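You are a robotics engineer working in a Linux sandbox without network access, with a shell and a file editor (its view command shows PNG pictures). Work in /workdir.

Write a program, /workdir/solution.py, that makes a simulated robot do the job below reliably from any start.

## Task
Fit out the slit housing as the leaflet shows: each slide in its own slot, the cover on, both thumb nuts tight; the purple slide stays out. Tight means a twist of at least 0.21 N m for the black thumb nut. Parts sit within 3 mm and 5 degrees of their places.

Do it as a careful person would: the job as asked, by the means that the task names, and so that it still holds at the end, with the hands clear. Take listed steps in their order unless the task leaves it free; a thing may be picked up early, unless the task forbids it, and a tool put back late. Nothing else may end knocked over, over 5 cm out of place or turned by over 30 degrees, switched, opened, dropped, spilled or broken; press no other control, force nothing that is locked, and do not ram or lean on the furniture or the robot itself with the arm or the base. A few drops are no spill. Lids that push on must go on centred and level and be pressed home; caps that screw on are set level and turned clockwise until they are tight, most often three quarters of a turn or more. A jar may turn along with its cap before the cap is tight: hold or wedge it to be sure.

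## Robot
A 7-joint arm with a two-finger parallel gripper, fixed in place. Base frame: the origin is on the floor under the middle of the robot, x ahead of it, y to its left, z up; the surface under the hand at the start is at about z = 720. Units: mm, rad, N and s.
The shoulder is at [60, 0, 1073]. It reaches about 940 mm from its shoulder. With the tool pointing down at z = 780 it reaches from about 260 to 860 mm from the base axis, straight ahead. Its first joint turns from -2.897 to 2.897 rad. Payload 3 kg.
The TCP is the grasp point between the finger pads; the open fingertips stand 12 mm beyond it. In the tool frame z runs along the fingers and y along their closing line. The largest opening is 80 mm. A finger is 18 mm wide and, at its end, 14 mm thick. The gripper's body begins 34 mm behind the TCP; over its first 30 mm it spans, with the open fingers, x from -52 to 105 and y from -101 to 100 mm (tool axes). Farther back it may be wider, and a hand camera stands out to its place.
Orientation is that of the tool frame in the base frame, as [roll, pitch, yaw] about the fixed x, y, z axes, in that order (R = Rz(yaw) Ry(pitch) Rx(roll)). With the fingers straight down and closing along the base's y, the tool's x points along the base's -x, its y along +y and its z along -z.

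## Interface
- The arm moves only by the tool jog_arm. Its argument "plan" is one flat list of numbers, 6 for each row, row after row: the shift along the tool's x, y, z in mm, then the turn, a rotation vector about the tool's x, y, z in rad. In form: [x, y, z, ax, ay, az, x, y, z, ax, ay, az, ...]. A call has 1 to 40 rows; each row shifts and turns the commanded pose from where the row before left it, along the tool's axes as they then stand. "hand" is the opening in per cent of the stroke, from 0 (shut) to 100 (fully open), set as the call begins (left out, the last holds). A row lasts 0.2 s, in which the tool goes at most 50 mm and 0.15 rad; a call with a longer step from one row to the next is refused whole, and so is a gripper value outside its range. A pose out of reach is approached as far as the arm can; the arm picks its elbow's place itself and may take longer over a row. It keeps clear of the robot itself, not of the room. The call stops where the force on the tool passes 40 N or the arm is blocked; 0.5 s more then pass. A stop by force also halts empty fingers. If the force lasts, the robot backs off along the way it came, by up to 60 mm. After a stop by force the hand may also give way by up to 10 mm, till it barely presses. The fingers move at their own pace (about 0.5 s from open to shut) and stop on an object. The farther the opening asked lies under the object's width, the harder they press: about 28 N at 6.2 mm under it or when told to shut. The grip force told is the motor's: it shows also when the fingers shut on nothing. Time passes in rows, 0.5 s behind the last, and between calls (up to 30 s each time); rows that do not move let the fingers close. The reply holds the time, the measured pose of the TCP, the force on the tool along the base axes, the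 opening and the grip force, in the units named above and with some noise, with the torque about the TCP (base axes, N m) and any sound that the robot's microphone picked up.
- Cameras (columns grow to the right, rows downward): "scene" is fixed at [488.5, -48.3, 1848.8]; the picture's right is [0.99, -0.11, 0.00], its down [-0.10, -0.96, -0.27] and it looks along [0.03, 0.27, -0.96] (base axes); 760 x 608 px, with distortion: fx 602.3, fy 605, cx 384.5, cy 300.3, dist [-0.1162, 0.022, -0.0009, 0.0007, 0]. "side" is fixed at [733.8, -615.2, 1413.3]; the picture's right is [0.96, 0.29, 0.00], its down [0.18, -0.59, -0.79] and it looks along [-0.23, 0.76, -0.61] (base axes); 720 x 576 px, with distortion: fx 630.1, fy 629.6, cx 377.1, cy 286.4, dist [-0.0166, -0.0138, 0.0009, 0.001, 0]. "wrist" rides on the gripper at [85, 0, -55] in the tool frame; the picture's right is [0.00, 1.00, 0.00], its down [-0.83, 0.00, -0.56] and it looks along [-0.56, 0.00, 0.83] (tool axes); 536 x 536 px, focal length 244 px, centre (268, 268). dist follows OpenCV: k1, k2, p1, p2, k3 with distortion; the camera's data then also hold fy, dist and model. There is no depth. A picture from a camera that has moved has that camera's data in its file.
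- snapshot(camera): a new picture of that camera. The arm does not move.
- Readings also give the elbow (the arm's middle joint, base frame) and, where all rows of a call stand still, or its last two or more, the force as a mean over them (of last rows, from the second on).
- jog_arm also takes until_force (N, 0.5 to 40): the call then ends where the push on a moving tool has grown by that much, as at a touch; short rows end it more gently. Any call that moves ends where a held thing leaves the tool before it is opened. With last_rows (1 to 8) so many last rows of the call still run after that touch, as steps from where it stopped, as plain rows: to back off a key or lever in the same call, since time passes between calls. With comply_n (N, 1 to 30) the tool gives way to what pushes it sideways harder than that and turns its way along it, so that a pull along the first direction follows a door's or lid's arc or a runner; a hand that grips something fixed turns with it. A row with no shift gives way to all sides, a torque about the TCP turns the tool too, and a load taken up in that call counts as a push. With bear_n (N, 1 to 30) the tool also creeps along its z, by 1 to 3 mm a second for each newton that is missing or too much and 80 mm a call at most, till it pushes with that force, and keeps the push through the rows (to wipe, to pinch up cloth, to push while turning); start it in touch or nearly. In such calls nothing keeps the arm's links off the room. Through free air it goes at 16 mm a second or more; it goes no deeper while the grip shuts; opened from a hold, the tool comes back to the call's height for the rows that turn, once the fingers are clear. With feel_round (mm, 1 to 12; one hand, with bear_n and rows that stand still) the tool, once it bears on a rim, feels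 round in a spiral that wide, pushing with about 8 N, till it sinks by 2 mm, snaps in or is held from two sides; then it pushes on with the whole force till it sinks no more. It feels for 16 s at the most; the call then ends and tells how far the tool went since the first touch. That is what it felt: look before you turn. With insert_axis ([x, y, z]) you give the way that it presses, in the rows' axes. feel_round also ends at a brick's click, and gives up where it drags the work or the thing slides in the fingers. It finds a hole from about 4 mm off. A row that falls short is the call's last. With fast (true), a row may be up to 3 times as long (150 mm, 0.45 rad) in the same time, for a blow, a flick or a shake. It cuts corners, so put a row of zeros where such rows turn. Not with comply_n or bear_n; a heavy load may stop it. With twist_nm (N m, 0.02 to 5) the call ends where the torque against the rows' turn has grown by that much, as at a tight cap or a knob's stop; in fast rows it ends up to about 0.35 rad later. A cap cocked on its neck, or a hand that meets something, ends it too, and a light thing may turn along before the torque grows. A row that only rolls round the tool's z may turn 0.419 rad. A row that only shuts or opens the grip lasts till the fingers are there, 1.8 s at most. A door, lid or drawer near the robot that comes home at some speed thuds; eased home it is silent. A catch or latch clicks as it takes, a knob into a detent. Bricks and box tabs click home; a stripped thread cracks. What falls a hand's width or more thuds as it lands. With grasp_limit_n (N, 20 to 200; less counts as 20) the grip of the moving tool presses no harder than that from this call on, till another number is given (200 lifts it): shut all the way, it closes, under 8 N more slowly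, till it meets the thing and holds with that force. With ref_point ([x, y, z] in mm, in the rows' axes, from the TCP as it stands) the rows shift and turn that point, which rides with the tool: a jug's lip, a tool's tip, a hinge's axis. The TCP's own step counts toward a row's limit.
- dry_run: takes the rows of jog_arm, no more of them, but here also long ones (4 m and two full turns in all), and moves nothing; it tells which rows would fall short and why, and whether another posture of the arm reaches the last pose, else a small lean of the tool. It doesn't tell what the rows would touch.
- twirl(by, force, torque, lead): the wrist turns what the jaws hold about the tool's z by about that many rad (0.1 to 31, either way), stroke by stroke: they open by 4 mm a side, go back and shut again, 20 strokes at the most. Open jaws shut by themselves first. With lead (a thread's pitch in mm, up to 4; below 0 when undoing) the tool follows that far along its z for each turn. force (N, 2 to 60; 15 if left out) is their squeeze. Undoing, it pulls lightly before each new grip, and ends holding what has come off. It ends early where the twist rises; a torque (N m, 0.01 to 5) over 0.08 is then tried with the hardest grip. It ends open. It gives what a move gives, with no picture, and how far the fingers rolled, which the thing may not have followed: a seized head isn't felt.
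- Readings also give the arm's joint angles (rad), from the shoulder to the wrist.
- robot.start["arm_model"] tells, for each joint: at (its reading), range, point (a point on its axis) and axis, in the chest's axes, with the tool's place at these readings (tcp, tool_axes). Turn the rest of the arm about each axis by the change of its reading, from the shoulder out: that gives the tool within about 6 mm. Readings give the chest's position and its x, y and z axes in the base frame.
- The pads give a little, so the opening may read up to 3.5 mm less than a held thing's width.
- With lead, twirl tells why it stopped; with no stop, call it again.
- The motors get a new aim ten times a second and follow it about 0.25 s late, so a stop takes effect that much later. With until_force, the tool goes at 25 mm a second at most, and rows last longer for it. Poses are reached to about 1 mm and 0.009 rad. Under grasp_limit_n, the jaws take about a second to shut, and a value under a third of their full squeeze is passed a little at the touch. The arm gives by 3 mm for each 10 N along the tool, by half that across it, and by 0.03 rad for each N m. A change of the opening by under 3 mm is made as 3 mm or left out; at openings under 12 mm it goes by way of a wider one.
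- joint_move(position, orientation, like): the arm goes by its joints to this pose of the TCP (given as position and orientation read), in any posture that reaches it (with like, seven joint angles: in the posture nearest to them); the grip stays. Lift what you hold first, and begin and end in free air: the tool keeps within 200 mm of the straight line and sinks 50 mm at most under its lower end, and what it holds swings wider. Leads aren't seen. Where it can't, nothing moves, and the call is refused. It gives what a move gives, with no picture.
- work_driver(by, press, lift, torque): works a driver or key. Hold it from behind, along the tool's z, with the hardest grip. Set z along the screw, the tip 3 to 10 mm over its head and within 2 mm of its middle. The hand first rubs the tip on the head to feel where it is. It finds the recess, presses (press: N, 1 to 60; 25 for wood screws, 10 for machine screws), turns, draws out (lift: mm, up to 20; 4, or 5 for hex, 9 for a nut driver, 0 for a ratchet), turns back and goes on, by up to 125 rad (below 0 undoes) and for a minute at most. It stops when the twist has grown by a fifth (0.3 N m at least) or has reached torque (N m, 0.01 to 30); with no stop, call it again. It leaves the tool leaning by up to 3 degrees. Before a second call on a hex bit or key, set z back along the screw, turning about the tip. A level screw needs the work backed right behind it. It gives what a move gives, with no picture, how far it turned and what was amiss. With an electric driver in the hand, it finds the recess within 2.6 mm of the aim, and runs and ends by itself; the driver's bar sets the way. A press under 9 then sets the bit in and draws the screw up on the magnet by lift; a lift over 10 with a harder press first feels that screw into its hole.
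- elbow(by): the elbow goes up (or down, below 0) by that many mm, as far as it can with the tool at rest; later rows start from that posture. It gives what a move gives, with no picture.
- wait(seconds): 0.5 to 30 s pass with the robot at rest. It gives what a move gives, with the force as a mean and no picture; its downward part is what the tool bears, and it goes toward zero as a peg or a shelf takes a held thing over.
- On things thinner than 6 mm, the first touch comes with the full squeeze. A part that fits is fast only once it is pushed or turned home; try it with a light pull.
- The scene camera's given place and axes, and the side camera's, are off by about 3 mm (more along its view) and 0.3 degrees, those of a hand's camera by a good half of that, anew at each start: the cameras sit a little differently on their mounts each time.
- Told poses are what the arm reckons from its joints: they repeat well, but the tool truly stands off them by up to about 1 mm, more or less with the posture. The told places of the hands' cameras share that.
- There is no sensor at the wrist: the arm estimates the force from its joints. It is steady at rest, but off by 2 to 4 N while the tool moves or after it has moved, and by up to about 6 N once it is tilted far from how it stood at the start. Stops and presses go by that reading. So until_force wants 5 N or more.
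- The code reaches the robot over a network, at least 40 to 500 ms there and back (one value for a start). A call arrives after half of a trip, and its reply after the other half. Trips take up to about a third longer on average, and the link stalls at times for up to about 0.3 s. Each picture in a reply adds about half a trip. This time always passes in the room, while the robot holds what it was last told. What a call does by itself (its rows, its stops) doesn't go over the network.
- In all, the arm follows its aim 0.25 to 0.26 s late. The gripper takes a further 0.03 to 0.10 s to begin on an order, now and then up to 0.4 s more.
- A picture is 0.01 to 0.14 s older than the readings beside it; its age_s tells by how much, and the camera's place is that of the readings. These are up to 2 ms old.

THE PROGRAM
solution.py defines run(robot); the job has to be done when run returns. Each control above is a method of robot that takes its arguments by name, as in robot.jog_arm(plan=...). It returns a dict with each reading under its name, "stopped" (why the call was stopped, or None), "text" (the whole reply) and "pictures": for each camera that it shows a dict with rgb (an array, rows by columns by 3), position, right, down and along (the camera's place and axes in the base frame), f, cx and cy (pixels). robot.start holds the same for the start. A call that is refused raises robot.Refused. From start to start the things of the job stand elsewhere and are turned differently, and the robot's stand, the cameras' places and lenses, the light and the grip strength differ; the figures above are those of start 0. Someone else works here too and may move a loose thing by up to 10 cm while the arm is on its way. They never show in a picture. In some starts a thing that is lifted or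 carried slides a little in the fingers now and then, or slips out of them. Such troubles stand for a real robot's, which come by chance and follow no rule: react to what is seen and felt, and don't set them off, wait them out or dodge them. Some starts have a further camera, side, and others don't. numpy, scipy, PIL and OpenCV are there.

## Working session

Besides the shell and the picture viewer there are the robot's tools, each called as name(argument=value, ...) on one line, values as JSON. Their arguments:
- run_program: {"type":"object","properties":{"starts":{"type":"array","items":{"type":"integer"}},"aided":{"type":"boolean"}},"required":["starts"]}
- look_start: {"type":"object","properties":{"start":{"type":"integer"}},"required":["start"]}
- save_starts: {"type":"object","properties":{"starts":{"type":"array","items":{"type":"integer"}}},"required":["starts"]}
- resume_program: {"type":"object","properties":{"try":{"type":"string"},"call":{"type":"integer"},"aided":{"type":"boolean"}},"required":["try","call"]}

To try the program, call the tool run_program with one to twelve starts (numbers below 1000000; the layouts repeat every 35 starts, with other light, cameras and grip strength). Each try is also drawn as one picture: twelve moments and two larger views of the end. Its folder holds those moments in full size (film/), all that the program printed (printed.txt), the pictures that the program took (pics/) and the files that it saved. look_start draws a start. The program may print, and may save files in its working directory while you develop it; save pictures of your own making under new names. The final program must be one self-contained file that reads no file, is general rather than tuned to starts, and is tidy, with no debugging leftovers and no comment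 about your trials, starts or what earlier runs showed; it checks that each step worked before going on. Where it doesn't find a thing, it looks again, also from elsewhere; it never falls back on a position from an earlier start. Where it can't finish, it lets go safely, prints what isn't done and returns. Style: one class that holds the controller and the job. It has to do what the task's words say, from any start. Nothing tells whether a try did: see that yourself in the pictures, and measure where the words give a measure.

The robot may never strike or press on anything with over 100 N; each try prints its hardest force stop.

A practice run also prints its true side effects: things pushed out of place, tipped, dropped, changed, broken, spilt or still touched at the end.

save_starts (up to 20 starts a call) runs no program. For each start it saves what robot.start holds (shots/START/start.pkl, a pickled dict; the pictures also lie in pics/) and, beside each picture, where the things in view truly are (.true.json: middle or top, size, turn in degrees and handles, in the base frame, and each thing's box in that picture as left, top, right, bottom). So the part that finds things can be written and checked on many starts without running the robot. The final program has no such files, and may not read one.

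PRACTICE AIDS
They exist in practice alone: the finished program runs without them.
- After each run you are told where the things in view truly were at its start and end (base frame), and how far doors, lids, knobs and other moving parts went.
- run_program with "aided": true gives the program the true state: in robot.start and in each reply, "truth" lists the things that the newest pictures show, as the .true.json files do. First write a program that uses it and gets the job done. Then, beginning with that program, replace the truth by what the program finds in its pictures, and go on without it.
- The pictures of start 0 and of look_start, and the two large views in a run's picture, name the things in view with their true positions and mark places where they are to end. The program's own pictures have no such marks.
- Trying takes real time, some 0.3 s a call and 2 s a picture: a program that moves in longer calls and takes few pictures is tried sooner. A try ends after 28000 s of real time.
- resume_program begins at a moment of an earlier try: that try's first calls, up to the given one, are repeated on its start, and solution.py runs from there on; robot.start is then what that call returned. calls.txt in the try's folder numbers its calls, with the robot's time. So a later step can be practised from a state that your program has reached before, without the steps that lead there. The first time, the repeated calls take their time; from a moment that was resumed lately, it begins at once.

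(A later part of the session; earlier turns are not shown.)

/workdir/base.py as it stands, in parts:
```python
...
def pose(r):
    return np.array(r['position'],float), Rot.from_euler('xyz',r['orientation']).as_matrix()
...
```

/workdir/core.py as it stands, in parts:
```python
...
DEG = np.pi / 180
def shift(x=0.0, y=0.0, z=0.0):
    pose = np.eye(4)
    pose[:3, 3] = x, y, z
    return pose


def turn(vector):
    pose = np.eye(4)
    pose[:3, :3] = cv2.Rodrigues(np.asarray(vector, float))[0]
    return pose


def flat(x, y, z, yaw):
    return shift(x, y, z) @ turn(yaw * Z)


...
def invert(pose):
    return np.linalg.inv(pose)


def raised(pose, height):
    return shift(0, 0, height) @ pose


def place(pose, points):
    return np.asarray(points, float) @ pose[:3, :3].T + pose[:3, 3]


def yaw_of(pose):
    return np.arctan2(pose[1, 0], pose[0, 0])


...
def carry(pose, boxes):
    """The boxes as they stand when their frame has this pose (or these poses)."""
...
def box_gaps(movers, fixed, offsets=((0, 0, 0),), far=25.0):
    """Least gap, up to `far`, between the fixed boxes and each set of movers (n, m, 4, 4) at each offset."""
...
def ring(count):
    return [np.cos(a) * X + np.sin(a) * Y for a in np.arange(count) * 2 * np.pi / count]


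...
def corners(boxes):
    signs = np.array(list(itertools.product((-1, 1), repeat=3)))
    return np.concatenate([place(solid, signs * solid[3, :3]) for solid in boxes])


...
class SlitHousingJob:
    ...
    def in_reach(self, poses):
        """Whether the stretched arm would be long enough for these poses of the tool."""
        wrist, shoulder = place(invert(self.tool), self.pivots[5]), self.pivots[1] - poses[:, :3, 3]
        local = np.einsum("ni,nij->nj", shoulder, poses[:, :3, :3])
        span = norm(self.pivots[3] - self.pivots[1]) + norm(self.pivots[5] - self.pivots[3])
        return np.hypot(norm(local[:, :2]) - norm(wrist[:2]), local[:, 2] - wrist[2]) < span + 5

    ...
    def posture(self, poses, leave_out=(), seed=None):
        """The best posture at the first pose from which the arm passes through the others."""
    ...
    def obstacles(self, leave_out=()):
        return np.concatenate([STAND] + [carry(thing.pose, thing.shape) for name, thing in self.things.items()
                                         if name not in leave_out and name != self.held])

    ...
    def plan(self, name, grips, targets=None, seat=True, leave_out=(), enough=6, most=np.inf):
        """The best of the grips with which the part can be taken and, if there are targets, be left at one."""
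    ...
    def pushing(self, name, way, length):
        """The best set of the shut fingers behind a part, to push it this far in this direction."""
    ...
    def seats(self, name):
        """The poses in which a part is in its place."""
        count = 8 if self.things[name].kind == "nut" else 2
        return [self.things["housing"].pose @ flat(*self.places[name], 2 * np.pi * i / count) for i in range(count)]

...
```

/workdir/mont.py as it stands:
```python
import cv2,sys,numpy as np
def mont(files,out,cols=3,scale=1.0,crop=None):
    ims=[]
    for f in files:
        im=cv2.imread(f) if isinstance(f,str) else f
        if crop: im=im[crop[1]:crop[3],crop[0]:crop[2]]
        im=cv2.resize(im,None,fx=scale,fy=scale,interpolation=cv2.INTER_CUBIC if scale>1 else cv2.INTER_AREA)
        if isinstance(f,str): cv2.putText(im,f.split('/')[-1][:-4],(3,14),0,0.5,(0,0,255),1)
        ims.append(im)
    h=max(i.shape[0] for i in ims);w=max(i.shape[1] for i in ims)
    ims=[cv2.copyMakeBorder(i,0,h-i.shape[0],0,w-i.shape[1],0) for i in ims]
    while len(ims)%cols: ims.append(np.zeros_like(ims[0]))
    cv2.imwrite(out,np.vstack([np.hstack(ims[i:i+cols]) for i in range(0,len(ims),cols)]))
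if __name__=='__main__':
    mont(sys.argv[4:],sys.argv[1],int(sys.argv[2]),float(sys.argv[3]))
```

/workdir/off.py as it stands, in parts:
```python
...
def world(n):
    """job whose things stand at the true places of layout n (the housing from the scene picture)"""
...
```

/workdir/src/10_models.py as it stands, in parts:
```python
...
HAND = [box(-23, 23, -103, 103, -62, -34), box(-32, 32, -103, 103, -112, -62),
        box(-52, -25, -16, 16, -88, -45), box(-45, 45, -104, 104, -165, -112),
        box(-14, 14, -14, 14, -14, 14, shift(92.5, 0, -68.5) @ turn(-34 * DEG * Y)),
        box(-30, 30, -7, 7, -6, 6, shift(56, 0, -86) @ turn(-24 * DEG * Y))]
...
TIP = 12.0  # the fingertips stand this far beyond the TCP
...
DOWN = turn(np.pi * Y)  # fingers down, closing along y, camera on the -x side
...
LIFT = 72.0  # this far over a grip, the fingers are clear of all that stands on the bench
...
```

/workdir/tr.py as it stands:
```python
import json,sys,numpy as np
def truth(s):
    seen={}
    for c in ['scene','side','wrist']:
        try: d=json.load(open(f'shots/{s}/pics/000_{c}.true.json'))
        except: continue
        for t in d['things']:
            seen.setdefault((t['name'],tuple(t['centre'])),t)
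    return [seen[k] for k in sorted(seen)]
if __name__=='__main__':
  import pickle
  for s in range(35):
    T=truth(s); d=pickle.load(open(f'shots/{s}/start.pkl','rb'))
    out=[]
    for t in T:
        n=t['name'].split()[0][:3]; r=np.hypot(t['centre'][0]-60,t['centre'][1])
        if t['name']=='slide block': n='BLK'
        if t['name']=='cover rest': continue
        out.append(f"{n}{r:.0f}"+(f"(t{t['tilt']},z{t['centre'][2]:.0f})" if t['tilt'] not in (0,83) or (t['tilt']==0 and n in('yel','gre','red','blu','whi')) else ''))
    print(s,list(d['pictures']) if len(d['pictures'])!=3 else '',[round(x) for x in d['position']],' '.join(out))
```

```bash
cd /workdir && cat src/30_vision.py
```

```text
    # ------------------------------------------------------------ pictures

    def view_of(self, picture, on_hand):
        told = shift(*picture["position"])
        told[:3, :3] = Rotation.from_matrix(
            np.array([picture["right"], picture["down"], picture["along"]]).T).as_matrix()
        image = cv2.GaussianBlur(np.asarray(picture["rgb"], np.float32), (0, 0), 0.6)
        view = SimpleNamespace(
            told=told, on_hand=on_hand, image=image, tool=self.pose, dist=picture.get("dist"),
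            focal=np.array([picture["f"], picture.get("fy", picture["f"])]),
            centre=np.array([picture["cx"], picture["cy"]]) - 0.5,
            hand=carry(self.pose, HAND[:1] + self.fingers(max(0.0, self.width))))
        self.balance(view)
        return view

    def balance(self, view):
        """Scale the colours so that the bench reads 1, 1, 1."""
        if self.bench is None:
            grey = np.median(view.image.reshape(-1, 3), axis=0)
        else:
            spots = place(self.bench, [(x, y, 0) for x in range(-500, 520, 12) for y in range(-130, 250, 12)])
            screens = np.concatenate([view.hand, self.obstacles(["bench", "unknown"])])
            spots = spots[self.inside(view, self.project(view, spots))]
            spots = spots[~hidden(self.eye(view)[:3, 3], spots, screens)]
            enough = len(spots) > 60 or self.grey is None
            grey = np.median(self.sample(view.image, self.project(view, spots)), axis=0) if enough else self.grey
            self.grey = grey if self.grey is None else self.grey
        view.rgb = view.image / np.maximum(grey, 20).astype(np.float32)
        view.grain = grain_of(view.rgb)

    def snap(self):
        return self.view_of(self.robot.snapshot(camera="wrist")["pictures"]["wrist"], True)

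    def eye(self, view):
        return view.told @ self.mount if view.on_hand else view.told

    def project(self, view, points):
        local = place(invert(self.eye(view)), points)
        depth = local[..., 2:]
        plane = np.where(depth > 1, local[..., :2] / np.maximum(depth, 1), 9.0)
        if view.dist is not None:
            k1, k2, p1, p2, k3 = view.dist
            x, y = np.moveaxis(np.clip(plane, -1.3, 1.3), -1, 0)
            rr = x * x + y * y
            gain = 1 + rr * (k1 + rr * (k2 + rr * k3))
            plane = np.stack([x * gain + 2 * p1 * x * y + p2 * (rr + 2 * x * x),
                              y * gain + p1 * (rr + 2 * y * y) + 2 * p2 * x * y], -1)
        return plane * view.focal + view.centre

    @staticmethod
    def inside(view, pixels, border=3):
        return ((pixels > border) & (pixels < np.array(view.image.shape[1::-1]) - 1 - border)).all(-1)

    @staticmethod
    def sample(image, pixels):
        count = pixels[..., 0].size
        grid = np.resize(pixels.astype(np.float32), (count // 1024 + 1, 1024, 2)) if count else np.zeros((1, 1, 2), "f")
        values = cv2.remap(image, grid, None, cv2.INTER_LINEAR, borderMode=cv2.BORDER_REPLICATE)
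        return values.reshape(-1, *image.shape[2:])[:count].reshape(*pixels.shape[:-1], *image.shape[2:])

    # ------------------------------------------------------------ fitting models to edges

    @staticmethod
    def shown(kind, facing):
        """Which edges show, by how their two faces are turned toward the eye."""
        return (facing.max(0) > 0.02) & ((facing.min(0) <= 0.02) | (not MODELS[kind].outline))

    def seen_edges(self, view, kind, pose, screens):
        """The model's edge points that this view can show."""
        edges, eye = MODELS[kind].edges, self.eye(view)[:3, 3]
        points = place(pose, edges[:, 0])
        toward = (eye - points) @ pose[:3, :3]
        facing = np.einsum("nj,nkj->kn", toward / norm(toward)[:, None], edges[:, 2:4])
        good = self.shown(kind, facing) & self.inside(view, self.project(view, points))
        screens = np.concatenate([screens, view.hand, carry(pose, MODELS[kind].screens)])
        good[good] = ~hidden(eye, points[good], screens)
        one, two = np.where(facing.min(0) < 0, abs(facing), 1)[..., None]
        outward = two * edges[:, 2] + one * edges[:, 3]  # where a rounded edge shows
        edges = edges.copy()
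        edges[:, 0] += edges[:, 5] * (outward / norm(outward)[:, None] - edges[:, 2] - edges[:, 3])
        return edges[good]

    def rate(self, kind, poses, views):
        """How well the model's edges run along edges in the views, for each of many poses."""
        edges, total, count = MODELS[kind].edges, np.zeros(len(poses)), np.full(len(poses), 5.0)
        edges = edges[::max(1, len(edges) // 70), :4].transpose(1, 2, 0).astype(np.float32)
        for view in views:
            local = (invert(self.eye(view)) @ poses).astype(np.float32)
            points, along, *faces = local[:, :3, :3] @ edges[:, None]
            points = points + local[:, :3, 3:]
            plane = points[:, :2] / np.maximum(points[:, 2:], 1)
            pixels = plane.transpose(0, 2, 1) * np.float32(view.focal) + np.float32(view.centre)
            good = self.shown(kind, -(np.array(faces) * points).sum(2)) & self.inside(view, pixels)
            dx, dy = (along[:, :2] - plane * along[:, 2:]).transpose(1, 0, 2)
            grain = self.sample(view.grain, pixels)
            total += (good * (grain[..., 0] * (dy * dy - dx * dx) - 2 * grain[..., 1] * dx * dy)
                      / (dx * dx + dy * dy + 1e-9)).sum(1)
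            count += good.sum(1)
        return total / count

    def showing(self, views, point, leave_out=(), most=4):
        """The views in which a point is in plain sight, the nearest first."""
        points, screens = np.array([point]), self.obstacles(["bench", "unknown", *leave_out])
        views = [view for view in views if self.inside(view, self.project(view, points), 12)[0]
                 and not hidden(self.eye(view)[:3, 3], points, np.concatenate([screens, view.hand]))[0]]
        return sorted(views, key=lambda view: norm(self.eye(view)[:3, 3] - point) / view.focal[0])[:most]

    def match(self, view, edges, pose, reach):
        """Search across each edge point: its place, normal in the picture, miss in pixels and contrast."""
        points = place(pose, edges[:, 0])
        pixels = self.project(view, points)
        along = self.project(view, points + edges[:, 1] @ pose[:3, :3].T) - pixels
        normals = along[:, ::-1] * (1, -1) / np.maximum(norm(along), 1e-6)[:, None]
        side = ((self.project(view, points + edges[:, 4] @ pose[:3, :3].T) - pixels) * normals).sum(1)
        offsets = np.arange(-reach - 1.5, reach + 2, 0.5)
        profile = self.sample(view.rgb, pixels[:, None] + offsets[:, None] * normals[:, None])
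        change = (profile[:, 2:] - profile[:, :-2]) / (0.35 + 0.65 * profile[:, 1:-1].mean(2, keepdims=True))
        light = change.mean(2)
        strength = np.hypot(light, 1.5 * norm(change - light[..., None]))
        sided = norm(edges[:, 4]) > 0
        strength[sided] = np.maximum(0, -light * np.sign(side)[:, None])[sided]
        before, peak, after = strength[:, :-2], strength[:, 1:-1], strength[:, 2:]
        offsets = offsets[2:-2]
        merit = (peak >= before) * (peak >= after) * peak / (peak + 0.15) * np.exp(-(offsets / (reach + 0.5)) ** 2)
        best = np.arange(len(points)), merit.argmax(1)
        bend = np.minimum(before[best] + after[best] - 2 * peak[best], -1e-6)
        miss = offsets[best[1]] + np.clip(0.25 * (before[best] - after[best]) / bend, -0.5, 0.5)
        contrast = np.where(merit[best] > 0, peak[best] ** 2 / (peak[best] ** 2 + 0.04 ** 2), 0)
        return points, normals, miss, contrast

    def fit(self, kind, pose, views, slack, leave_out=(), reaches=(4, 3, 2, 2, 1.5), calibrate=False, frame=None, doubt=6):
        """Move a model onto the edges in the views; `slack` is how far it may shift and turn in the frame.

        Gives the pose and the share of the model's edge points that were met, with `doubt` more counted as missed.
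        """
        screens = self.obstacles(["bench", "unknown", *leave_out])
        seen = [(view, self.seen_edges(view, kind, pose, screens)) for view in views]
        seen = [(view, edges) for view, edges in seen if len(edges) >= 8]
        if not seen:
            return pose, 0.0
        stiffness = 1 / np.r_[slack, [2.0] * 3 + [0.003] * 3 if calibrate else [1e-6] * 6] ** 2
        moved = np.r_[np.zeros(6), calibrate * self.mount[:3, 3], calibrate * rotvec(self.mount)]
        if frame is None:
            frame = shift(*place(pose, MODELS[kind].edges[:, 0].mean(0)))
        for reach in reaches:
            matrix, vector, met = np.diag(stiffness), -stiffness * moved, []
            for view, edges in seen:
                points, normals, miss, contrast = self.match(view, edges, pose, reach)
                eye = self.eye(view)
                local = place(invert(eye), points)
                slope = np.c_[normals, -(normals * local[:, :2]).sum(1) / local[:, 2]] * view.focal[0] / local[:, 2:]
                push = slope @ eye[:3, :3].T @ frame[:3, :3]
                rows = np.c_[push, np.cross(place(invert(frame), points), push), -slope, -np.cross(local, slope)]
                weight = contrast / (1 + (miss / (0.3 * reach)) ** 2)
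                matrix += rows.T * weight @ rows
                vector += rows.T * weight @ miss
                met.append(contrast * np.exp(-(miss / max(1.0, view.focal[0] / local[:, 2].mean() * 0.7)) ** 2))
            step = np.linalg.solve(matrix, vector)
            moved += step
            pose = frame @ shift(*step[:3]) @ turn(step[3:6]) @ invert(frame) @ pose
            if calibrate:
                self.mount = self.mount @ shift(*step[6:9]) @ turn(step[9:])
        met = np.concatenate(met)
        return pose, met.sum() / (len(met) + doubt)

    def hunt(self, kind, poses, views, slack, leave_out=(), tries=4, **options):
        """The best of the fits that begin at the most promising of many poses."""
        rating = np.concatenate([self.rate(kind, poses[i:i + 1500], views[:3]) for i in range(0, len(poses), 1500)])
        marks = np.einsum("nij,mj->nmi", poses[:, :3, :3], corners(MODELS[kind].shape[:1])) + poses[:, None, :3, 3]
        fits = []
        for _ in range(tries):
            best = rating.argmax()
            fits.append(self.fit(kind, poses[best], views, slack, leave_out, **options))
            rating[norm(marks - marks[best]).max(1) < 8] = -1
        return max(fits, key=lambda fit: fit[1])

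    # ------------------------------------------------------------ finding things

    def put(self, name, kind, pose):
        self.things[name] = SimpleNamespace(kind=kind, pose=pose, shape=MODELS[kind].shape, sure=True, seen_close=False)

    def grid(self, area, pitch, heights):
        """Points over the bench, by height, row and column."""
        z, y, x = np.meshgrid(heights, np.arange(*area[2:], pitch), np.arange(*area[:2], pitch), indexing="ij")
        return place(self.bench, np.stack([x, y, z], -1))

    def spot_housing(self, view):
        """The housing's rough place as the one long green thing in a view, and how well it stands out."""
        xs, ys = np.arange(-400, 1100, 3.0), np.arange(-950, 950, 3.0)
        pixels = self.project(view, np.stack([*np.meshgrid(xs, ys), np.full((len(ys), len(xs)), BENCH_Z + TOP)], -1))
        inside, light = self.inside(view, pixels), np.log(self.sample(view.image, pixels) + 8)
        green = light[..., 1] - (light[..., 0] + light[..., 2]) / 2
        green = (np.clip((green - np.median(green[inside])) / 0.1, 0, 1) * inside).astype(np.float32)
        x, y = np.meshgrid(steps(180, 3), steps(180, 3))
        found = []
        for yaw in np.arange(0, 180, 2) * DEG:
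            u, v = abs(x * np.cos(yaw) + y * np.sin(yaw)), abs(y * np.cos(yaw) - x * np.sin(yaw))
            inner, outer = (u < 145) & (v < 30), (u < 175) & (v < 65) & ~((u < 150) & (v < 35))
            _, score, _, (column, row) = cv2.minMaxLoc(cv2.filter2D(green, -1, inner / inner.sum() - outer / outer.sum()))
            found.append((flat(xs[column], ys[row], BENCH_Z, yaw), score))
        pose, score = max(found, key=lambda item: item[1])
        return pose @ turn(np.pi * Z * (pose[:3, 1] @ pose[:3, 3] < 0)), score

    def find_housing(self, views):
        """Fit the housing, and with it the camera's place on the hand, from views in opposite directions."""
        near = self.showing(views, place(self.bench, TOP * Z), most=9)
        near = [view for view in near if abs(view.told[:3, 0] @ self.bench[:3, 1]) > 0.9 and view.told[2, 3] > BENCH_Z + 250]
        pair = [next(view for view in near if side * view.told[:3, 0] @ self.bench[:3, 1] > 0) for side in (1, -1)]
        poses = self.bench @ spread(steps(39, 3), steps(21, 3), yaws=steps(5, 1) * DEG)
        one, two = [self.hunt("housing", poses, [view], ON_TOP, tries=8)[0] for view in pair]
        pose = blend(one, two, 0.5)
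        self.mount = self.mount @ shift(*((pose - one)[:3, 3] @ pair[0].told[:3, :3]))
        for _ in range(2):
            pose, score = self.fit("housing", pose, views, (10, 10, 1, 1e-4, 1e-4, 0.05), reaches=(3, 2, 2, 1.5, 1.5),
                                   calibrate=True)
        return pose, score

    def find_leaflet(self, views):
        near = self.showing(views, place(self.bench, (30, 110, 40)), ["leaflet"], 5)
        poses = self.bench @ spread([30], 110 + steps(72, 2), yaws=steps(20, 0.8) * DEG)
        pose = self.hunt("leaflet", poses, near, (1, 10, 0.01, 1e-4, 1e-4, 0.1), ["leaflet"])[0]
        poses = pose @ spread(steps(140, 2), steps(9, 1.5), yaws=steps(1, 0.5) * DEG)
        return self.hunt("leaflet", poses, near, ON_TOP, ["leaflet"], 6)

    def find_level(self, name, foot, views):
        """Sweep the whole bench for a long thing that lies level, with its foot at this height."""
        heights = MODELS[name].edges[:, 0, 2]
        edges = MODELS[name].edges[heights > heights.max() - 2]
        points = self.grid(BENCH_AREA, 3, [foot + heights.max()])[0]
        others = [other for other in self.things if other not in ("housing", "leaflet") or foot >= TOP]
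        field, count = 0, 0.5
        for view in views:
            pixels, eye = self.project(view, points), self.eye(view)[:3, 3]
            good = self.inside(view, pixels)
            good[good] = ~hidden(eye, 2 * points[good] - eye, np.concatenate([view.hand, self.obstacles(others)]))
            good = cv2.erode(good.astype(np.float32), np.ones((3, 3)))[..., None]
            field = field + good * grain_of(self.sample(cv2.GaussianBlur(view.rgb, (0, 0), 0.9), pixels))
            count = count + good
        field, found = field / count, []
        for yaw in np.arange(0, 180, 1.5) * DEG:
            (u, v), (dx, dy) = np.moveaxis(edges[:, :2] @ turn(yaw * Z)[:2, :3].T, 0, -1)
            kernel = np.zeros((101, 101, 2), np.float32)
            np.add.at(kernel, (np.rint(v / 3).astype(int) + 50, np.rint(u / 3).astype(int) + 50),
                      np.c_[dy * dy - dx * dx, -2 * dx * dy])
            _, score, _, (column, row) = cv2.minMaxLoc(sum(
                cv2.filter2D(field[..., i], -1, kernel[..., i], borderType=cv2.BORDER_CONSTANT) for i in (0, 1)))
            found.append((score, flat(*points[row, column, :2], self.bench[2, 3] + foot, yaw_of(self.bench) + yaw)))
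        fits = []
        for _, pose in sorted(found, key=lambda item: -item[0])[:4]:
            near = self.showing(views, place(pose, 40 * Z), [name], 4) or views
            fits.append(self.hunt(name, pose @ spread(steps(36, 2), steps(4, 2), yaws=steps(1.4, 0.7) * DEG),
                                  near, ON_TOP, [name], 3))
        return max(fits, key=lambda fit: fit[1])

    def possible(self, name, poses):
        """Whether a thing could have these poses without passing through the fixed things."""
        fixed = [carry(thing.pose, thing.shape[:2]) for other, thing in self.things.items()
                 if other in ("bench", "housing", "block", "leaflet")]
        return box_gaps(carry(poses, MODELS[name].shape), np.concatenate(fixed))[:, 0] > -4

    def find_tilted(self, name, pose, views):
        """Fit a long thing at any tilt near this pose, by ever finer random tries on ever sharper pictures."""
        views = self.showing(views, place(pose, 30 * Z), [name], 4) or views
        random, poses = np.random.default_rng(0), pose[None]
        for blur, scale in ((3, 1), (3, 0.7), (3, 0.5), (3, 0.3), (2, 0.2), (2, 0.12), (1, 0.08), (1, 0.05)):
            soft = [altered(view, grain=cv2.GaussianBlur(view.grain, (0, 0), blur)) for view in views]
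            jumps, moves = scale * random.normal(0, (25, 14, 18, 0.6, 0.12, 0.05), (2000, 6)), spread(range(2000))
            moves[:, :3, :3], moves[:, :3, 3] = Rotation.from_euler("xyz", jumps[:, 3:]).as_matrix(), jumps[:, :3]
            poses = np.concatenate([poses, random.choice(poses, len(moves)) @ moves])
            poses = poses[np.argsort(-self.rate(name, poses, soft) * self.possible(name, poses))[:30]]
        pose = self.fit(name, poses[0], views, FREE, [name])[0]
        return self.hunt(name, pose @ spread(steps(60, 1.5)), views, FREE, [name], 6)

    def colour_spots(self, name, views, area):
        """Free places at which the views agree on a part's colour, the clearest first."""
        points = self.grid(area, 4, (7, 13, 20, 28, 37, 47, 58, 70, 82)).reshape(-1, 3)
        likes = []
        for view in views:
            pixels = self.project(view, points)
            likes.append(self.sample(likeness(view.rgb, PARTS[name][1]), pixels) * self.inside(view, pixels))
        likes = np.array(likes)
        keep = likes.sum(0) > 0.45 * min(3, len(views))
        solids = self.obstacles([name, "bench", "unknown"])
        keep[keep] = point_gaps(points[keep], solids).min(1, initial=9) > 2.5
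        points, likes = points[keep], likes[:, keep]
        seen = np.zeros(likes.shape, bool)
        for i, view in enumerate(views):
            eye = self.eye(view)[:3, 3]
            seen[i] = self.inside(view, self.project(view, points)) & ~hidden(eye, points, np.concatenate([view.hand, solids]))
            if name == "white":  # shiny things behind the place can look as white
                likes[i] *= 1 - 0.45 * hidden(eye, 2 * points - eye, solids)
        merit = (likes * seen).sum(0) / (seen.sum(0) + 0.6)
        points, merit = points[merit > 0.3], merit[merit > 0.3]
        tree = KDTree(points)
        mass = np.array([(merit[group] ** 3).sum() for group in tree.query_ball_point(points, 12)])
        spots = []
        while len(spots) < (24 if name == "white" else 4) and mass.max(initial=0) > 0.8:
            best = mass.argmax()
            group = tree.query_ball_point(points[best], 16)
            spots.append(np.average(points[group], 0, merit[group] ** 3))
            mass[tree.query_ball_point(points[best], 26)] = 0
        return spots

    def colour_share(self, name, pose, views):
        """How much of the part's coloured piece has its colour in the views."""
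        if name not in PARTS:
            return 1.0
        kind, colour = PARTS[name]
        dabs = np.array(list(itertools.product((-1, 1), (-1, 1), (-1, 0, 1)))) * MODELS[kind].dabs
        points = place(pose, MODELS[kind].coloured + dabs)
        return np.mean([likeness(self.sample(view.rgb, self.project(view, points)), colour) for view in views])

    def part_at(self, name, spot, views, any_pose):
        """The pose of a part whose colour shows at this spot, and how sure it is."""
        kind = PARTS[name][0]
        part, views = MODELS[kind], self.showing(views, spot + 4 * Z, [name], 5)
        if not views:
            return None, 0.0
        fits = []
        for rest in part.rests:
            middle = place(rest, part.coloured)
            yaws = [0] if part.outline and abs(rest[2, 2]) > 0.9 else np.arange(0, 360, 10) * DEG
            if abs(self.bench[2, 3] + middle[2] - spot[2]) < 18:
                offsets = steps(max(part.dabs), 2.5)
                poses = spread(spot[0] + offsets, spot[1] + offsets, [self.bench[2, 3]], yaws)
                fits.append(self.hunt(kind, poses @ shift(*-middle[:2]) @ rest, views, ON_TOP, [name]))
        pose, score = max(fits, key=lambda fit: fit[1], default=(None, 0.0))
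        if score > 0.4:
            loose, better = self.fit(kind, pose, views, FREE, [name])
            if better > score + (0.03 if kind == "slide" else 0.15) and farthest_move(part.shape, pose, loose) > 2:
                pose, score = loose, better
        if score < 0.55 and any_pose:
            angles = itertools.product(range(0, 360, 15), range(0, 121, 15), [0] if part.outline else range(-90, 90, 22))
            turns = np.array([turn(a * DEG * Z) @ turn(b * DEG * Y) @ turn(c * DEG * Z) for a, b, c in angles
                              if b > 30 or c == -2 or c == 0 or a % 45 == 0]) @ shift(*-np.array(part.coloured))
            poses = (spread(*(spot[:, None] + np.outer((3, 3, 5), (-1, 0, 1))))[:, None] @ turns).reshape(-1, 4, 4)
            lowest = (poses[:, 2, :3] @ corners(part.shape).T).min(1) + poses[:, 2, 3] - self.bench[2, 3]
            if (lowest > -5).any():
                loose, better = self.hunt(kind, poses[lowest > -5], views, FREE, [name], 10)
                loose, better = self.fit(kind, loose, views, FREE, [name])
                if better > score + (0.05 if kind == "slide" else 0.12):
                    pose, score = loose, better
        if part.outline and pose is not None and pose[2, 2] > 0.94 and abs(pose[2, 3] - self.bench[2, 3]) < 5:
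            pose = self.fit(kind, flat(*place(pose, 15 * Z)[:2], self.bench[2, 3], 0), views, ON_TOP, [name])[0]
        return pose, 0.0 if pose is None else score * min(1, 0.3 + self.colour_share(name, pose, views))

    def find_part(self, name, views, area=BENCH_AREA):
        twins = [self.middle(other) for other in self.things if other != name and PARTS.get(other) == PARTS[name]]
        fits = [(None, 0.0)]
        for rank, spot in enumerate(self.colour_spots(name, views, area)):
            pose, score = self.part_at(name, spot, views, rank < 3 or spot[2] > self.bench[2, 3] + 30)
            if score and all(norm(place(pose, MODELS[PARTS[name][0]].coloured) - twin) > 18 for twin in twins):
                fits.append((pose, score))
            if max(score for _, score in fits) > 0.55 and (name != "white" or rank > 1):
                break
        return max(fits, key=lambda fit: fit[1])
```

```bash
cd /workdir && cat src/50_look.py
```

```text
    # ------------------------------------------------------------ looking round

    def look_from(self, stations, tilt=CAMERA_TILT):
        """Pictures from these places of the camera over the bench, or from as near to them as the arm gets."""
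        views = []
        for x, y, height, half_turns in stations:
            pose = self.bench @ flat(x, y, height, half_turns * np.pi) @ turn(tilt * Y) @ DOWN @ shift(*-CAMERA)
            inward = (self.pivots[0] - pose[:3, 3]) * (1, 1, 0)
            for back in range(0, 250, 35):
                goal = shift(*back * inward / norm(inward)) @ pose
                if self.gaps([goal], HAND + self.fingers(80))[0] < 12:
                    continue
                joints = self.posture([goal])[0]
                if joints is not None and self.route(goal, joints):
                    self.travel(goal, joints)
                    if self.width < 75:
                        self.set_opening(80)
                    views.append(self.snap())
                    break
        return views

    def sight_housing(self):
        """Tell from the scene camera roughly where the housing is; the arm is swung aside if it hides it."""
        for swing in (0, 0.6, -1.2):
            if swing:
                self.hop(raised(turn(swing * Z) @ self.pose, 40), self.joints + swing * np.eye(7)[0])
            pose, score = self.spot_housing(self.view_of(self.robot.snapshot(camera="scene")["pictures"]["scene"], False))
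            if score > 0.45:
                return pose
        raise RuntimeError("the housing was not found")

    def survey(self):
        """Find the housing and the things round it."""
        self.things, self.bench, self.views = {}, None, []
        self.bench = self.sight_housing()
        for stations in (SURVEY, SECOND_SURVEY):
            self.things = {}
            self.put("unknown", "unknown", self.bench)
            self.views += self.look_from(stations)
            pose, score = self.find_housing(self.views)
            if score < 0.3:
                continue
            self.bench = pose
            self.put("bench", "bench", pose)
            self.put("housing", "housing", pose @ turn(np.pi * Z * (self.tube_end(self.views) > 0)))
            (leaflet, printed), (block, wooden) = self.find_leaflet(self.views), self.find_level("block", 0, self.views)
            if min(printed, wooden) > 0.22:
                break
        else:
            raise RuntimeError("the housing, its leaflet and the slide block were not all found")
        self.put("leaflet", "leaflet", leaflet)
        self.put("block", "block", block)
        del self.things["unknown"]
        for view in self.views:
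            self.balance(view)
        self.update(self.views)
        if any(name not in self.things for name in ("cover", *PARTS)):
            self.views += self.look_from(SECOND_SURVEY)
            self.update(self.views)

    def tube_end(self, views):
        """Whether the brass tube is at the housing's -x or +x end."""
        def brass(side):
            points = place(self.bench, [(side * x, y, 44) for x in (149, 152, 155) for y in (-6, 0, 6)])
            near = self.showing(views, points[4] + 8 * Z, ["housing"])
            return sum(likeness(self.sample(view.rgb, self.project(view, points)), "brass").sum() for view in near)
        return max((-1, 1), key=brass)

    def read_leaflet(self):
        """Take the parts' places from the leaflet's picture from above, and their order from its steps."""
        for x, y, z in ((120, -117, 135), (140, -135, 150), (100, -150, 175)):
            self.travel(self.things["leaflet"].pose @ flat(x, y, z, np.pi / 2) @ turn(-0.2 * Y) @ DOWN)
            order = self.printed_order(self.snap())
            if order:
                break
        else:
            raise RuntimeError("the leaflet could not be read")
        groups = (CASSETTES, POCKETS, 16), (order, SLOTS, 16), (["cover"], [0], TOP), (NUTS, STUDS, TOP + 6)
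        self.places = {name: (x, 0, height) for names, xs, height in groups for name, x in zip(names, xs)}

    def printed_order(self, view):
        """The slides' colours from the tube's end on, as printed between the two nuts; None if they are not plain."""
        board = self.fit("leaflet", self.things["leaflet"].pose, [view], ON_TOP, ["leaflet"])[0] @ BOARD

        def ink(spots, radius):
            dots = spots[..., None, :] + radius * np.array([0 * X, *ring(8)])
            return self.sample(view.image, self.project(view, place(board, dots))).mean(-2)

        window = spread(steps(6, 0.5), steps(6, 0.5))[:, :3, 3]
        left, right = [spots[ink(spots, 3.5).sum(1).argmin()] for spots in (PLAN_VIEW + window + x * X for x in (-52, 52))]
        middle, scale = (left + right) / 2, (right - left) / (STUDS[1] - STUDS[0])
        grey = ink(middle + np.outer((-102, 102), scale), 2).mean(0)
        ends = ink(middle + np.outer((-152, 152), scale), 1) / grey
        tabs = ink(middle + np.outer(SLOTS, scale), 1) / grey
        shares = tabs / tabs.sum(1, keepdims=True)
        order = [min(SLIDES, key=lambda name: norm(share - COLOURS[name][:3])) for share in shares]
        warmth = ends[:, 0] - ends[:, 2]
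        if set(order) != set(SLIDES) or np.ptp(warmth) < 0.12:
            return None
        return order if warmth[0] > warmth[1] else order[::-1]

    def find_cover(self, views):
        """The cover lies on its rest, unless it was moved or dropped."""
        def merit(fit):
            return fit[1] * self.possible("cover", fit[0][None])[0]

        fits = []
        for foot in (REST_TOP, 0, 30, TOP, STUD_TOP):
            fits.append(self.find_level("cover", foot, views))
            if merit(fits[-1]) > 0.5:
                break
        tilted = [self.find_tilted("cover", pose, views) for pose, _ in fits]
        best = max(fits + [(pose, score - 0.1) for pose, score in tilted], key=merit)
        return best[0], merit(best) * (merit(best) > 0.42)

    def middle(self, name):
        thing = self.things[name]
        return place(thing.pose, MODELS[thing.kind].coloured)

    def still_there(self, name, views):
        """Whether the views, so far as they show its place, agree with a part's known pose."""
        thing = self.things[name]
        near = self.showing(views, self.middle(name) + 4 * Z, [name], 5)
        if len(near) < 2:
            return True
        pose, score = self.fit(thing.kind, thing.pose, near, ON_TOP, [name])
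        return score > 0.4 and apart(pose, thing.pose)[0] < 3 and self.colour_share(name, pose, near) > 0.3

    def follow(self, name, views):
        """Keep track of a thing that only stands on the bench, and so may have been nudged."""
        thing = self.things[name]
        near = [view for view in views if len(self.seen_edges(view, name, thing.pose, self.obstacles([name]))) > 35][:4]
        if len(near) > 1 and (score := self.fit(name, thing.pose, near, AS_TAKEN, [name])[1]) < 0.45:
            poses = thing.pose @ spread(steps(24, 3), steps(30, 2), yaws=steps(6, 1) * DEG)
            pose, better = self.hunt(name, poses, near, ON_TOP, [name])
            if better > max(0.4, score + 0.1):
                thing.pose = pose

    def update(self, views, area=BENCH_AREA):
        """Check the loose parts against new views, and find those that are not where they were."""
        for name in ("leaflet", "block", "rest"):
            if name in self.things:
                self.follow(name, views)
        loose = [name for name in ("cover", *PARTS) if name not in self.done]
        for name in loose:
            if name in self.things and not (self.things[name].sure and self.still_there(name, views)):
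                self.last_seen[name] = self.middle(name)
                del self.things[name]
        for name in [name for name in loose if name not in self.things]:
            pose, score = self.find_cover(views) if name == "cover" else self.find_part(name, views, area)
            if score > 0.33:
                self.put(name, PARTS[name][0] if name in PARTS else name, pose)
                self.things[name].seen_close = area != BENCH_AREA
                self.things[name].sure = score > 0.46 or area != BENCH_AREA
                if name == "cover" and "rest" not in self.things and abs(pose[2, 3] - self.bench[2, 3] - REST_TOP) < 2:
                    self.put("rest", "rest", raised(pose, -REST_TOP))

    def known(self, name):
        return name in self.things and self.things[name].sure

    def look_round(self, spot):
        """Look at a place from three sides, and bring the parts there up to date."""
        x, y, _ = place(invert(self.bench), spot)
        views = self.look_from([(x + 45, y, 235, 1), (x, y - 70, 235, 0.5), (x - 45, y, 235, 0)])
        self.update(views, (x - 140, x + 140, y - 140, y + 140))

    def seek(self, name):
        """Make sure of where a part is: look where it was last, then over the whole bench; each third time, begin there."""
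        if self.known(name):
            return
        views = []
        self.searches[name] += 1
        for stations in ((), SURVEY, SECOND_SURVEY)[self.searches[name] % 3 == 0:]:
            if stations:
                views += self.look_from(stations)
                self.update(views)
            if name in self.things and not self.known(name):
                self.look_round(self.middle(name))
            elif not stations and name not in self.things and name in self.last_seen:
                self.look_round(self.last_seen[name])
            if self.known(name):
                return
        raise RuntimeError(f"the {name} was not found")
```

```bash
cd /workdir && export OMP_NUM_THREADS=1 OPENBLAS_NUM_THREADS=1 && cat > t28.py <<'E'
from off import *
import time,sys
n,name=int(sys.argv[1]),sys.argv[2]
j=world(n)
for o in j.places:
    if o==name: break
    if o in j.things: j.things[o].pose=j.seats(o)[0]
thing=j.things[name]
print({k:(place(invert(j.bench),t.pose[:3,3]).round().tolist(),round(yaw_of(invert(j.bench)@t.pose)/DEG)) for k,t in j.things.items()})
print('shoulder',place(invert(j.bench),j.pivots[1]), 'z axis', thing.pose[:3,2]@j.bench[:3,:3])
solids, own = j.obstacles([name, "bench"]), carry([thing.pose], thing.shape)
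for direction in ring(12):
    way=j.bench[:3,:3]@direction; o=[]
    for length in (40,80,140,200):
        gaps=box_gaps(own,solids,np.arange(0,length+8,4)[:,None]*way)[0]
        grips=j.grips(name,shift(*length*way)@thing.pose)
        c=j.plan(name,grips,enough=2,most=5)[1]
        p=j.pushing(name,way,length)
        o.append(f'{gaps.min():.0f}/{c:.1f}/{p.cost if p else np.inf:.1f}')
    print(direction[:2],o)
E
python3 t28.py 4 green
```

```text
{'bench': ([0.0, 0.0, 0.0], 0), 'housing': ([0.0, 0.0, 0.0], 0), 'leaflet': ([32.0, 101.0, 0.0], 0), 'block': ([-305.0, 0.0, 0.0], 0), 'first nut': ([117.0, -61.0, 0.0], 48), 'second nut': ([128.0, 64.0, 0.0], 102), 'blue': ([-294.0, 111.0, 1.0], 169), 'first cassette': ([-82.0, 0.0, 16.0], 0), 'second cassette': ([82.0, 0.0, 16.0], 0), 'green': ([-301.0, 205.0, 1.0], -14), 'red': ([-388.0, -72.0, 1.0], 154), 'cover': ([340.0, 107.0, 14.0], 86), 'rest': ([340.0, 107.0, 0.0], 86), 'white': ([-163.0, -88.0, 8.0], 7), 'yellow': ([-48.0, 0.0, 16.0], 0)}
shoulder [ 117.27 -547.89  353.  ] z axis [ 0.96 -0.24  0.12]
[1. 0.] ['18/inf/inf', '-4/inf/inf', '-4/inf/inf', '-4/inf/inf']
[0.87 0.5 ] ['24/inf/inf', '-3/inf/inf', '-4/inf/inf', '-15/inf/inf']
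[0.5  0.87] ['25/inf/inf', '20/inf/inf', '1/inf/inf', '1/inf/inf']
[0. 1.] ['25/inf/inf', '25/inf/inf', '25/inf/inf', '25/inf/inf']
[-0.5   0.87] ['25/inf/inf', '25/inf/inf', '25/inf/inf', '25/inf/inf']
[-0.87  0.5 ] ['25/inf/1.4', '25/inf/inf', '25/inf/inf', '25/inf/inf']
[-1.  0.] ['25/inf/inf', '25/inf/inf', '25/inf/inf', '25/inf/inf']
[-0.87 -0.5 ] ['20/inf/inf', '5/1.6/inf', '-4/1.8/inf', '-4/2.4/inf']
[-0.5  -0.87] ['8/inf/inf', '-6/inf/inf', '-7/0.8/inf', '-15/inf/inf']
[-0. -1.] ['7/inf/inf', '-5/0.3/inf', '-5/1.5/inf', '-15/inf/inf']
[ 0.5  -0.87] ['18/inf/inf', '10/0.8/inf', '4/1.6/inf', '-8/inf/inf']
[ 0.87 -0.5 ] ['24/inf/inf', '-3/inf/inf', '-4/inf/inf', '-13/inf/inf']
```

```bash
cd /workdir && export OMP_NUM_THREADS=1 OPENBLAS_NUM_THREADS=1 && cat > t29.py <<'E'
from off import *
import time,sys
n,name=int(sys.argv[1]),sys.argv[2]
self=j=world(n)
for o in j.places:
    if o==name: break
    if o in j.things: j.things[o].pose=j.seats(o)[0]
way=j.bench[:3,:3]@np.array([float(sys.argv[3]),float(sys.argv[4]),0]); length=80
thing, fingers, solids = self.things[name], self.fingers(0), self.obstacles([name])
own, outline = carry(thing.pose, thing.shape), place(thing.pose, corners(thing.shape))
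runs, best = np.arange(-np.ptp(outline @ way) / 2 - 44, length, 4), None
for pitch, yaw in itertools.product((0, 20, -20, 40, -40), range(0, 360, 30)):
    tool = flat(*outline.mean(0), yaw_of(self.bench) + yaw * DEG) @ turn(pitch * DEG * Y) @ DOWN
    tool = shift(*-TIP * tool[:3, 2]) @ tool
    tool = raised(tool, self.bench[2, 3] - place(tool, corners(fingers))[:, 2].min())
    o=[]
    for height, side in itertools.product((1.2, 8), (0, 8, -8)) if self.in_reach(tool[None])[0] else ():
        offsets = runs[:, None] * way + side * np.cross(way, Z) + height * Z
        tips, body = [box_gaps(carry([tool], boxes), own, offsets)[0] for boxes in (fingers, HAND)]
        first, touch = (tips < 4).argmax() - 1, (tips < 0).argmax()
        path, start = offsets[first:touch + int(length / 4)], shift(*offsets[first]) @ tool
        if first < 0 or tips.min() > -2 or body[touch] < 2:
            o.append('A'); continue
        path = np.vstack([path[0] + np.arange(4, LIFT, 8)[:, None] * Z, path[-1] + 30 * Z, path])
        tips, body = [box_gaps(carry([tool], boxes), solids, path).min() for boxes in (fingers, HAND)]
        o.append(f'{tips:.0f},{body:.0f},{self.posture([raised(start, LIFT), start, shift(*path[-1]) @ tool], [name])[1]:.1f},{self.posture([start], list(j.things))[1]:.1f}')
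    if o: print(pitch,yaw,o)
E
python3 t29.py 4 green 0.5 -0.866
```

```text
20 270 ['1,-27,inf,inf', '1,-22,inf,inf', '1,-32,inf,inf', '8,-28,inf,inf', '8,-26,inf,inf', '8,-31,inf,inf']
20 300 ['1,-44,inf,inf', '1,-38,inf,inf', '1,-49,inf,inf', '8,-50,inf,inf', '8,-44,inf,inf', '8,-51,inf,inf']
20 330 ['1,-52,inf,inf', '1,-47,inf,inf', '1,-56,inf,inf', '8,-56,inf,inf', '8,-51,inf,inf', '8,-61,inf,inf']
-20 90 ['1,-27,inf,inf', '1,-22,inf,inf', '1,-32,inf,inf', '8,-28,inf,inf', '8,-26,inf,inf', '8,-31,inf,inf']
-20 120 ['1,-44,inf,inf', '1,-38,inf,inf', '1,-49,inf,inf', '8,-50,inf,inf', '8,-44,inf,inf', '8,-51,inf,inf']
-20 150 ['1,-52,inf,inf', '1,-47,inf,inf', '1,-56,inf,inf', '8,-56,inf,inf', '8,-51,inf,inf', '8,-61,inf,inf']
40 0 ['1,-74,inf,inf', '1,-63,inf,inf', '1,-85,inf,inf', '8,-88,inf,inf', '8,-83,inf,inf', '8,-93,inf,inf']
40 240 ['1,3,inf,inf', '1,6,inf,inf', '1,-4,inf,inf', '8,5,inf,inf', 'A', '8,-2,inf,inf']
40 270 ['1,-24,inf,inf', '1,-21,inf,inf', '1,-24,inf,inf', '8,-24,1.0,1.0', '8,-20,2.3,2.4', '8,-24,0.6,0.6']
40 300 ['1,-48,inf,inf', '1,-45,inf,inf', '1,-51,inf,inf', '8,-47,inf,0.6', '8,-45,inf,0.5', '8,-51,inf,0.6']
40 330 ['1,-68,inf,inf', '1,-64,inf,inf', '1,-72,inf,inf', '8,-66,inf,inf', '8,-62,inf,4.1', '8,-70,inf,inf']
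-40 60 ['1,-21,inf,inf', '1,-15,inf,inf', '1,-21,inf,inf', '8,-19,inf,inf', 'A', '8,-15,inf,inf']
-40 90 ['1,-24,inf,inf', '1,-21,inf,inf', '1,-24,inf,inf', '8,-28,1.0,1.0', '8,-33,2.3,2.3', '8,-27,0.6,0.6']
-40 120 ['1,-48,inf,inf', '1,-45,inf,inf', '1,-51,inf,inf', '8,-47,0.5,0.4', '8,-45,0.4,0.4', '8,-51,0.5,0.4']
-40 150 ['1,-68,inf,inf', '1,-64,inf,inf', '1,-72,inf,inf', '8,-66,inf,inf', '8,-62,inf,1.6', '8,-70,inf,inf']
-40 180 ['1,-74,inf,inf', '1,-63,inf,inf', '1,-85,inf,inf', '8,-88,inf,inf', '8,-83,inf,inf', '8,-93,inf,inf']
```

```bash
cd /workdir && ls -d runs/*start4 runs/*start8 runs/*start33 runs/*start30; grep -n -A14 'PICK gree' runs/035_start4/dev.txt | cut -c1-150 | head -70; grep -i green runs/035_start4/*.txt | grep -v dev.txt | head -8 | cut -c1-250
```

```text
runs/009_start4
runs/009_start8
runs/019_start4
runs/019_start8
runs/022_start4
runs/022_start8
runs/023_start4
runs/023_start8
runs/024_start8
runs/025_start8
runs/026_start4
runs/035_start30
runs/035_start33
runs/035_start4
66:[189] PICK gree (-254.7,187.6,22.2) w16 o38 lean16 cost3.2 slant40
67-[196]  confirm gree 0.72/0.72 moved 0.7 [ 0.4  0.1 -0. ]
68-[204] SETBACK the fingers missed the green
69-[221]  find gree 0.00 
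70-[221]  looked round (-257.6,192.1,7.5)
71-[250]  find gree 0.69 (-308.9,199.0,1.5) t83
72-[250]  layover gree (215.2,-45.0,1.5) 3s
73:[250] PICK gree (-259.3,201.4,22.2) w16 o34 lean16 cost3.5 slant28
74-[259]  confirm gree 0.69/0.69 moved 0.4 [-0.2  0.3 -0. ]
75-[265] SETBACK the fingers missed the green
76-[284]  find gree 0.00 
77-[284]  looked round (-263.4,204.7,7.5)
78-[313]  find gree 0.64 (-309.4,195.6,1.5) t83
79-[313] SETBACK there is no room to take the green
80-[345]  find gree 0.66 (-309.3,195.5,1.5) t83
81-[345] SETBACK there is no room to take the green
82-[359]  find gree 0.56 (-309.5,195.8,1.5) t83
83-[359]  looked round (-266.3,212.2,7.5)
84-[359] SETBACK there is no room to take the green
85-[377]  find gree 0.59 (-309.8,196.6,1.5) t83
86-[377]  looked round (-266.5,212.4,7.5)
87-[377] SETBACK there is no room to take the green
--
96:[440] PICK gree (-267.5,205.9,20.4) w16 o44 lean45 cost4.7 slant44
97-[447]  confirm gree 0.74/0.74 moved 0.9 [-0.2  0.2 -0. ]
98-[455]   stop feel lift r 11: the held thing left the tool 790.3 -0.18
99-[455] SETBACK the green slipped out of the fingers
100-[490]  find gree 0.72 (-310.0,182.0,1.5) t83
101-[490]  layover gree (395.2,-75.0,1.5) 5s
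102:[490] PICK gree (-278.5,204.5,20.4) w16 o40 lean48 cost4.1 slant32
103-[494]  confirm gree 0.73/0.73 moved 0.6 [-0.4  0.3 -0. ]
104-[503]   grip 0.39/0.80 (-0.1,-0.2,0.8|0.2,-1.4,-0.3) 
105-[510]   stop travel lay_down the held thing left the tool 921.6 -0.05
106-[510]   SOUND ['heard: thud']
107-[510] SETBACK the green slipped out of the fingers
108-[511]   SOUND ['heard: thud']
109-[520]  find gree 0.00 
110-[520]  looked round (442.5,-69.3,188.3)
111-[552]  find gree 0.00 
112-[587]  find gree 0.00 
113-[587] SETBACK the green was not found
114-[596]  find gree 0.00 
115-[596]  looked round (442.5,-69.3,188.3)
116-[630]  find gree 0.00 
runs/035_start4/printed.txt:Setback: the fingers missed the green.
runs/035_start4/printed.txt:Setback: the fingers missed the green.
runs/035_start4/printed.txt:Setback: there is no room to take the green.
runs/035_start4/printed.txt:Setback: there is no room to take the green.
runs/035_start4/printed.txt:Setback: there is no room to take the green.
runs/035_start4/printed.txt:Setback: there is no room to take the green.
runs/035_start4/printed.txt:Setback: there is no room to take the green.
runs/035_start4/printed.txt:Setback: there is no room to take the green.
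```

View /workdir/shots/4/pics/000_scene.png

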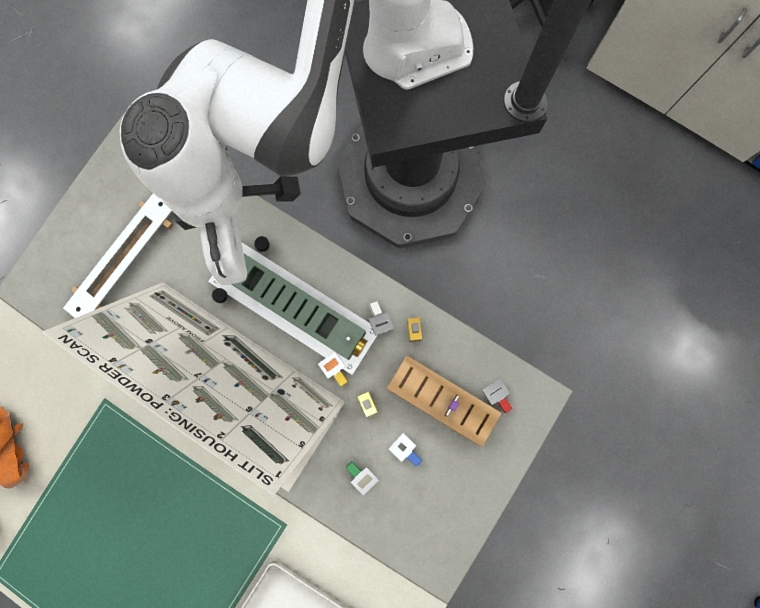

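```bash
cd /workdir && grep -H -A3 'PICK.*slant[1-9]' runs/02[4-9]*/dev.txt runs/03*/dev.txt | grep -v 'confirm\|^--\|start4/' | cut -c6-140 | head -50
```

```text
026_start11/dev.txt:[239] PICK red (-155.1,40.2,22.7) w40 o58 lean4 cost2.0 slant12
026_start11/dev.txt-[253]   grip 0.53/0.80 (-6.8,-0.6,1.1|-0.9,1.4,1.1) 
026_start11/dev.txt-[256]   grip 0.78/0.81 (-0.3,0.2,-0.4|-0.0,0.1,-0.0) 
026_start2/dev.txt:[289] PICK blue (-296.4,165.6,18.3) w16 o38 lean33 cost1.7 slant24
026_start2/dev.txt-[305]   grip 0.38/0.74 (2.2,0.0,4.1|-0.2,3.4,0.3) 
026_start2/dev.txt-[312]   grip 0.72/0.80 (1.4,-0.0,-0.7|0.0,-2.2,-0.0) 
027_start14/dev.txt:[64] PICK scas (-222.5,174.6,49.5) w16 o38 lean20 cost1.3 slant24
027_start14/dev.txt-[81]   grip 0.65/0.66 (0.2,-0.3,-1.1|8.1,-0.2,22.3) ERR (-2.6,-0.9,-0.1|0.2,0.6,-0.0)
027_start14/dev.txt-[89]   grip 0.65/0.66 (0.0,-0.1,-0.4|-0.1,0.0,-0.1) ERR (-0.3,-0.3,-0.6|-0.3,0.0,-0.2)
027_start16/dev.txt:[268] PICK blue (-230.7,68.5,23.4) w24 o42 lean12 cost2.6 slant12
027_start16/dev.txt-[282]   grip 0.27/0.38 (-3.2,-0.2,-2.5|1.8,1.4,10.7) ERR (-0.5,12.0,4.4|25.5,-1.1,-3.0)
027_start16/dev.txt-[289]   grip 0.41/0.41 (0.0,0.1,-0.0|0.1,-0.0,-0.2) ERR (-1.0,10.9,2.2|25.0,-0.5,-3.0)
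028_start20/dev.txt:[68] PICK scas (-241.7,245.2,55.9) w16 o35 lean34 cost1.6 slant16
028_start20/dev.txt-[83]   grip 0.62/0.80 (-0.6,0.4,-0.0|0.4,-0.9,-0.2) 
028_start20/dev.txt-[86]   grip 0.60/0.78 (0.5,-0.3,-0.0|0.1,0.0,-0.1) 
028_start21/dev.txt:[68] PICK scas (-243.6,242.5,48.7) w12 o29 lean8 cost0.6 slant8
028_start21/dev.txt-[84]   grip 0.59/0.89 (-0.1,-0.2,-0.3|0.1,0.0,0.0) 
028_start21/dev.txt-[93]   grip 0.55/0.83 (-0.0,-0.5,0.3|0.1,0.0,-0.1) 
033_start27/dev.txt:[193] PICK red (-261.4,64.7,20.6) w16 o38 lean7 cost2.3 slant24
033_start27/dev.txt-[206]   grip 0.49/0.69 (0.8,-4.0,-0.1|-3.6,0.4,25.4) 
033_start27/dev.txt-[211]   grip 0.46/0.66 (-0.3,0.1,-0.3|-0.0,-0.0,-0.1) 
033_start28/dev.txt:[114] PICK yell (-232.6,234.5,19.7) w16 o33 lean8 cost1.2 slant8
033_start28/dev.txt-[131]   grip 0.57/0.84 (0.0,0.5,0.0|3.5,0.5,0.3) 
033_start28/dev.txt-[138]   grip 0.55/0.81 (-0.3,-0.1,0.2|0.0,0.1,-0.0) 
035_start30/dev.txt:[433] PICK whit (-302.4,246.2,22.9) w16 o30 lean23 cost3.7 slant16
035_start30/dev.txt-[449]   grip 0.52/0.74 (-1.1,-1.9,0.7|-9.2,0.7,1.4) 
035_start30/dev.txt-[453]   grip 0.45/0.64 (-0.0,-0.0,-0.2|-0.0,0.1,0.2) 
035_start31/dev.txt:[355] PICK whit (-224.8,55.5,21.3) w16 o34 lean7 cost1.1 slant12
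035_start31/dev.txt-[368]   grip 0.30/0.60 (0.0,-0.3,-0.0|0.3,-0.0,-0.6) 
035_start31/dev.txt-[372]   grip 0.34/0.66 (0.1,-0.2,0.1|0.0,-0.0,-0.1) 
035_start33/dev.txt:[67] PICK scas (-222.2,238.8,56.8) w16 o45 lean24 cost2.7 slant48
035_start33/dev.txt-[84]   grip 0.38/0.81 (-0.6,0.2,3.2|-0.3,4.7,0.1) 
035_start33/dev.txt-[93]   grip 0.59/0.77 (-0.3,0.0,0.1|-0.1,-0.0,0.0) 
035_start33/dev.txt:[422] PICK whit (-453.8,177.4,21.9) w16 o44 lean39 cost4.5 slant44
035_start33/dev.txt-[428]  layover whit (215.2,-75.0,1.5) 2s
035_start33/dev.txt:[428] PICK whit (-452.0,176.0,21.9) w16 o44 lean39 cost4.2 slant44
035_start33/dev.txt-[440]   grip 0.23/0.62 (-3.2,0.2,-4.3|0.2,0.9,0.1) 
035_start33/dev.txt-[446]   grip 0.31/0.61 (0.0,-0.1,0.0|-0.0,-0.0,0.0) 
035_start34/dev.txt:[171] PICK gree (-188.7,29.8,26.7) w12 o40 lean26 cost3.1 slant44
035_start34/dev.txt-[183]   stop feel lift r 4: the held thing left the tool 759.8 0.0
035_start34/dev.txt-[183] SETBACK the green slipped out of the fingers
035_start34/dev.txt:[196] PICK gree (-185.4,36.2,26.6) w12 o31 lean21 cost2.3 slant16
035_start34/dev.txt-[210]   grip 0.50/0.84 (-0.6,0.0,-0.4|-0.3,0.8,0.5) 
035_start34/dev.txt-[210]  layover gree None 1s
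```

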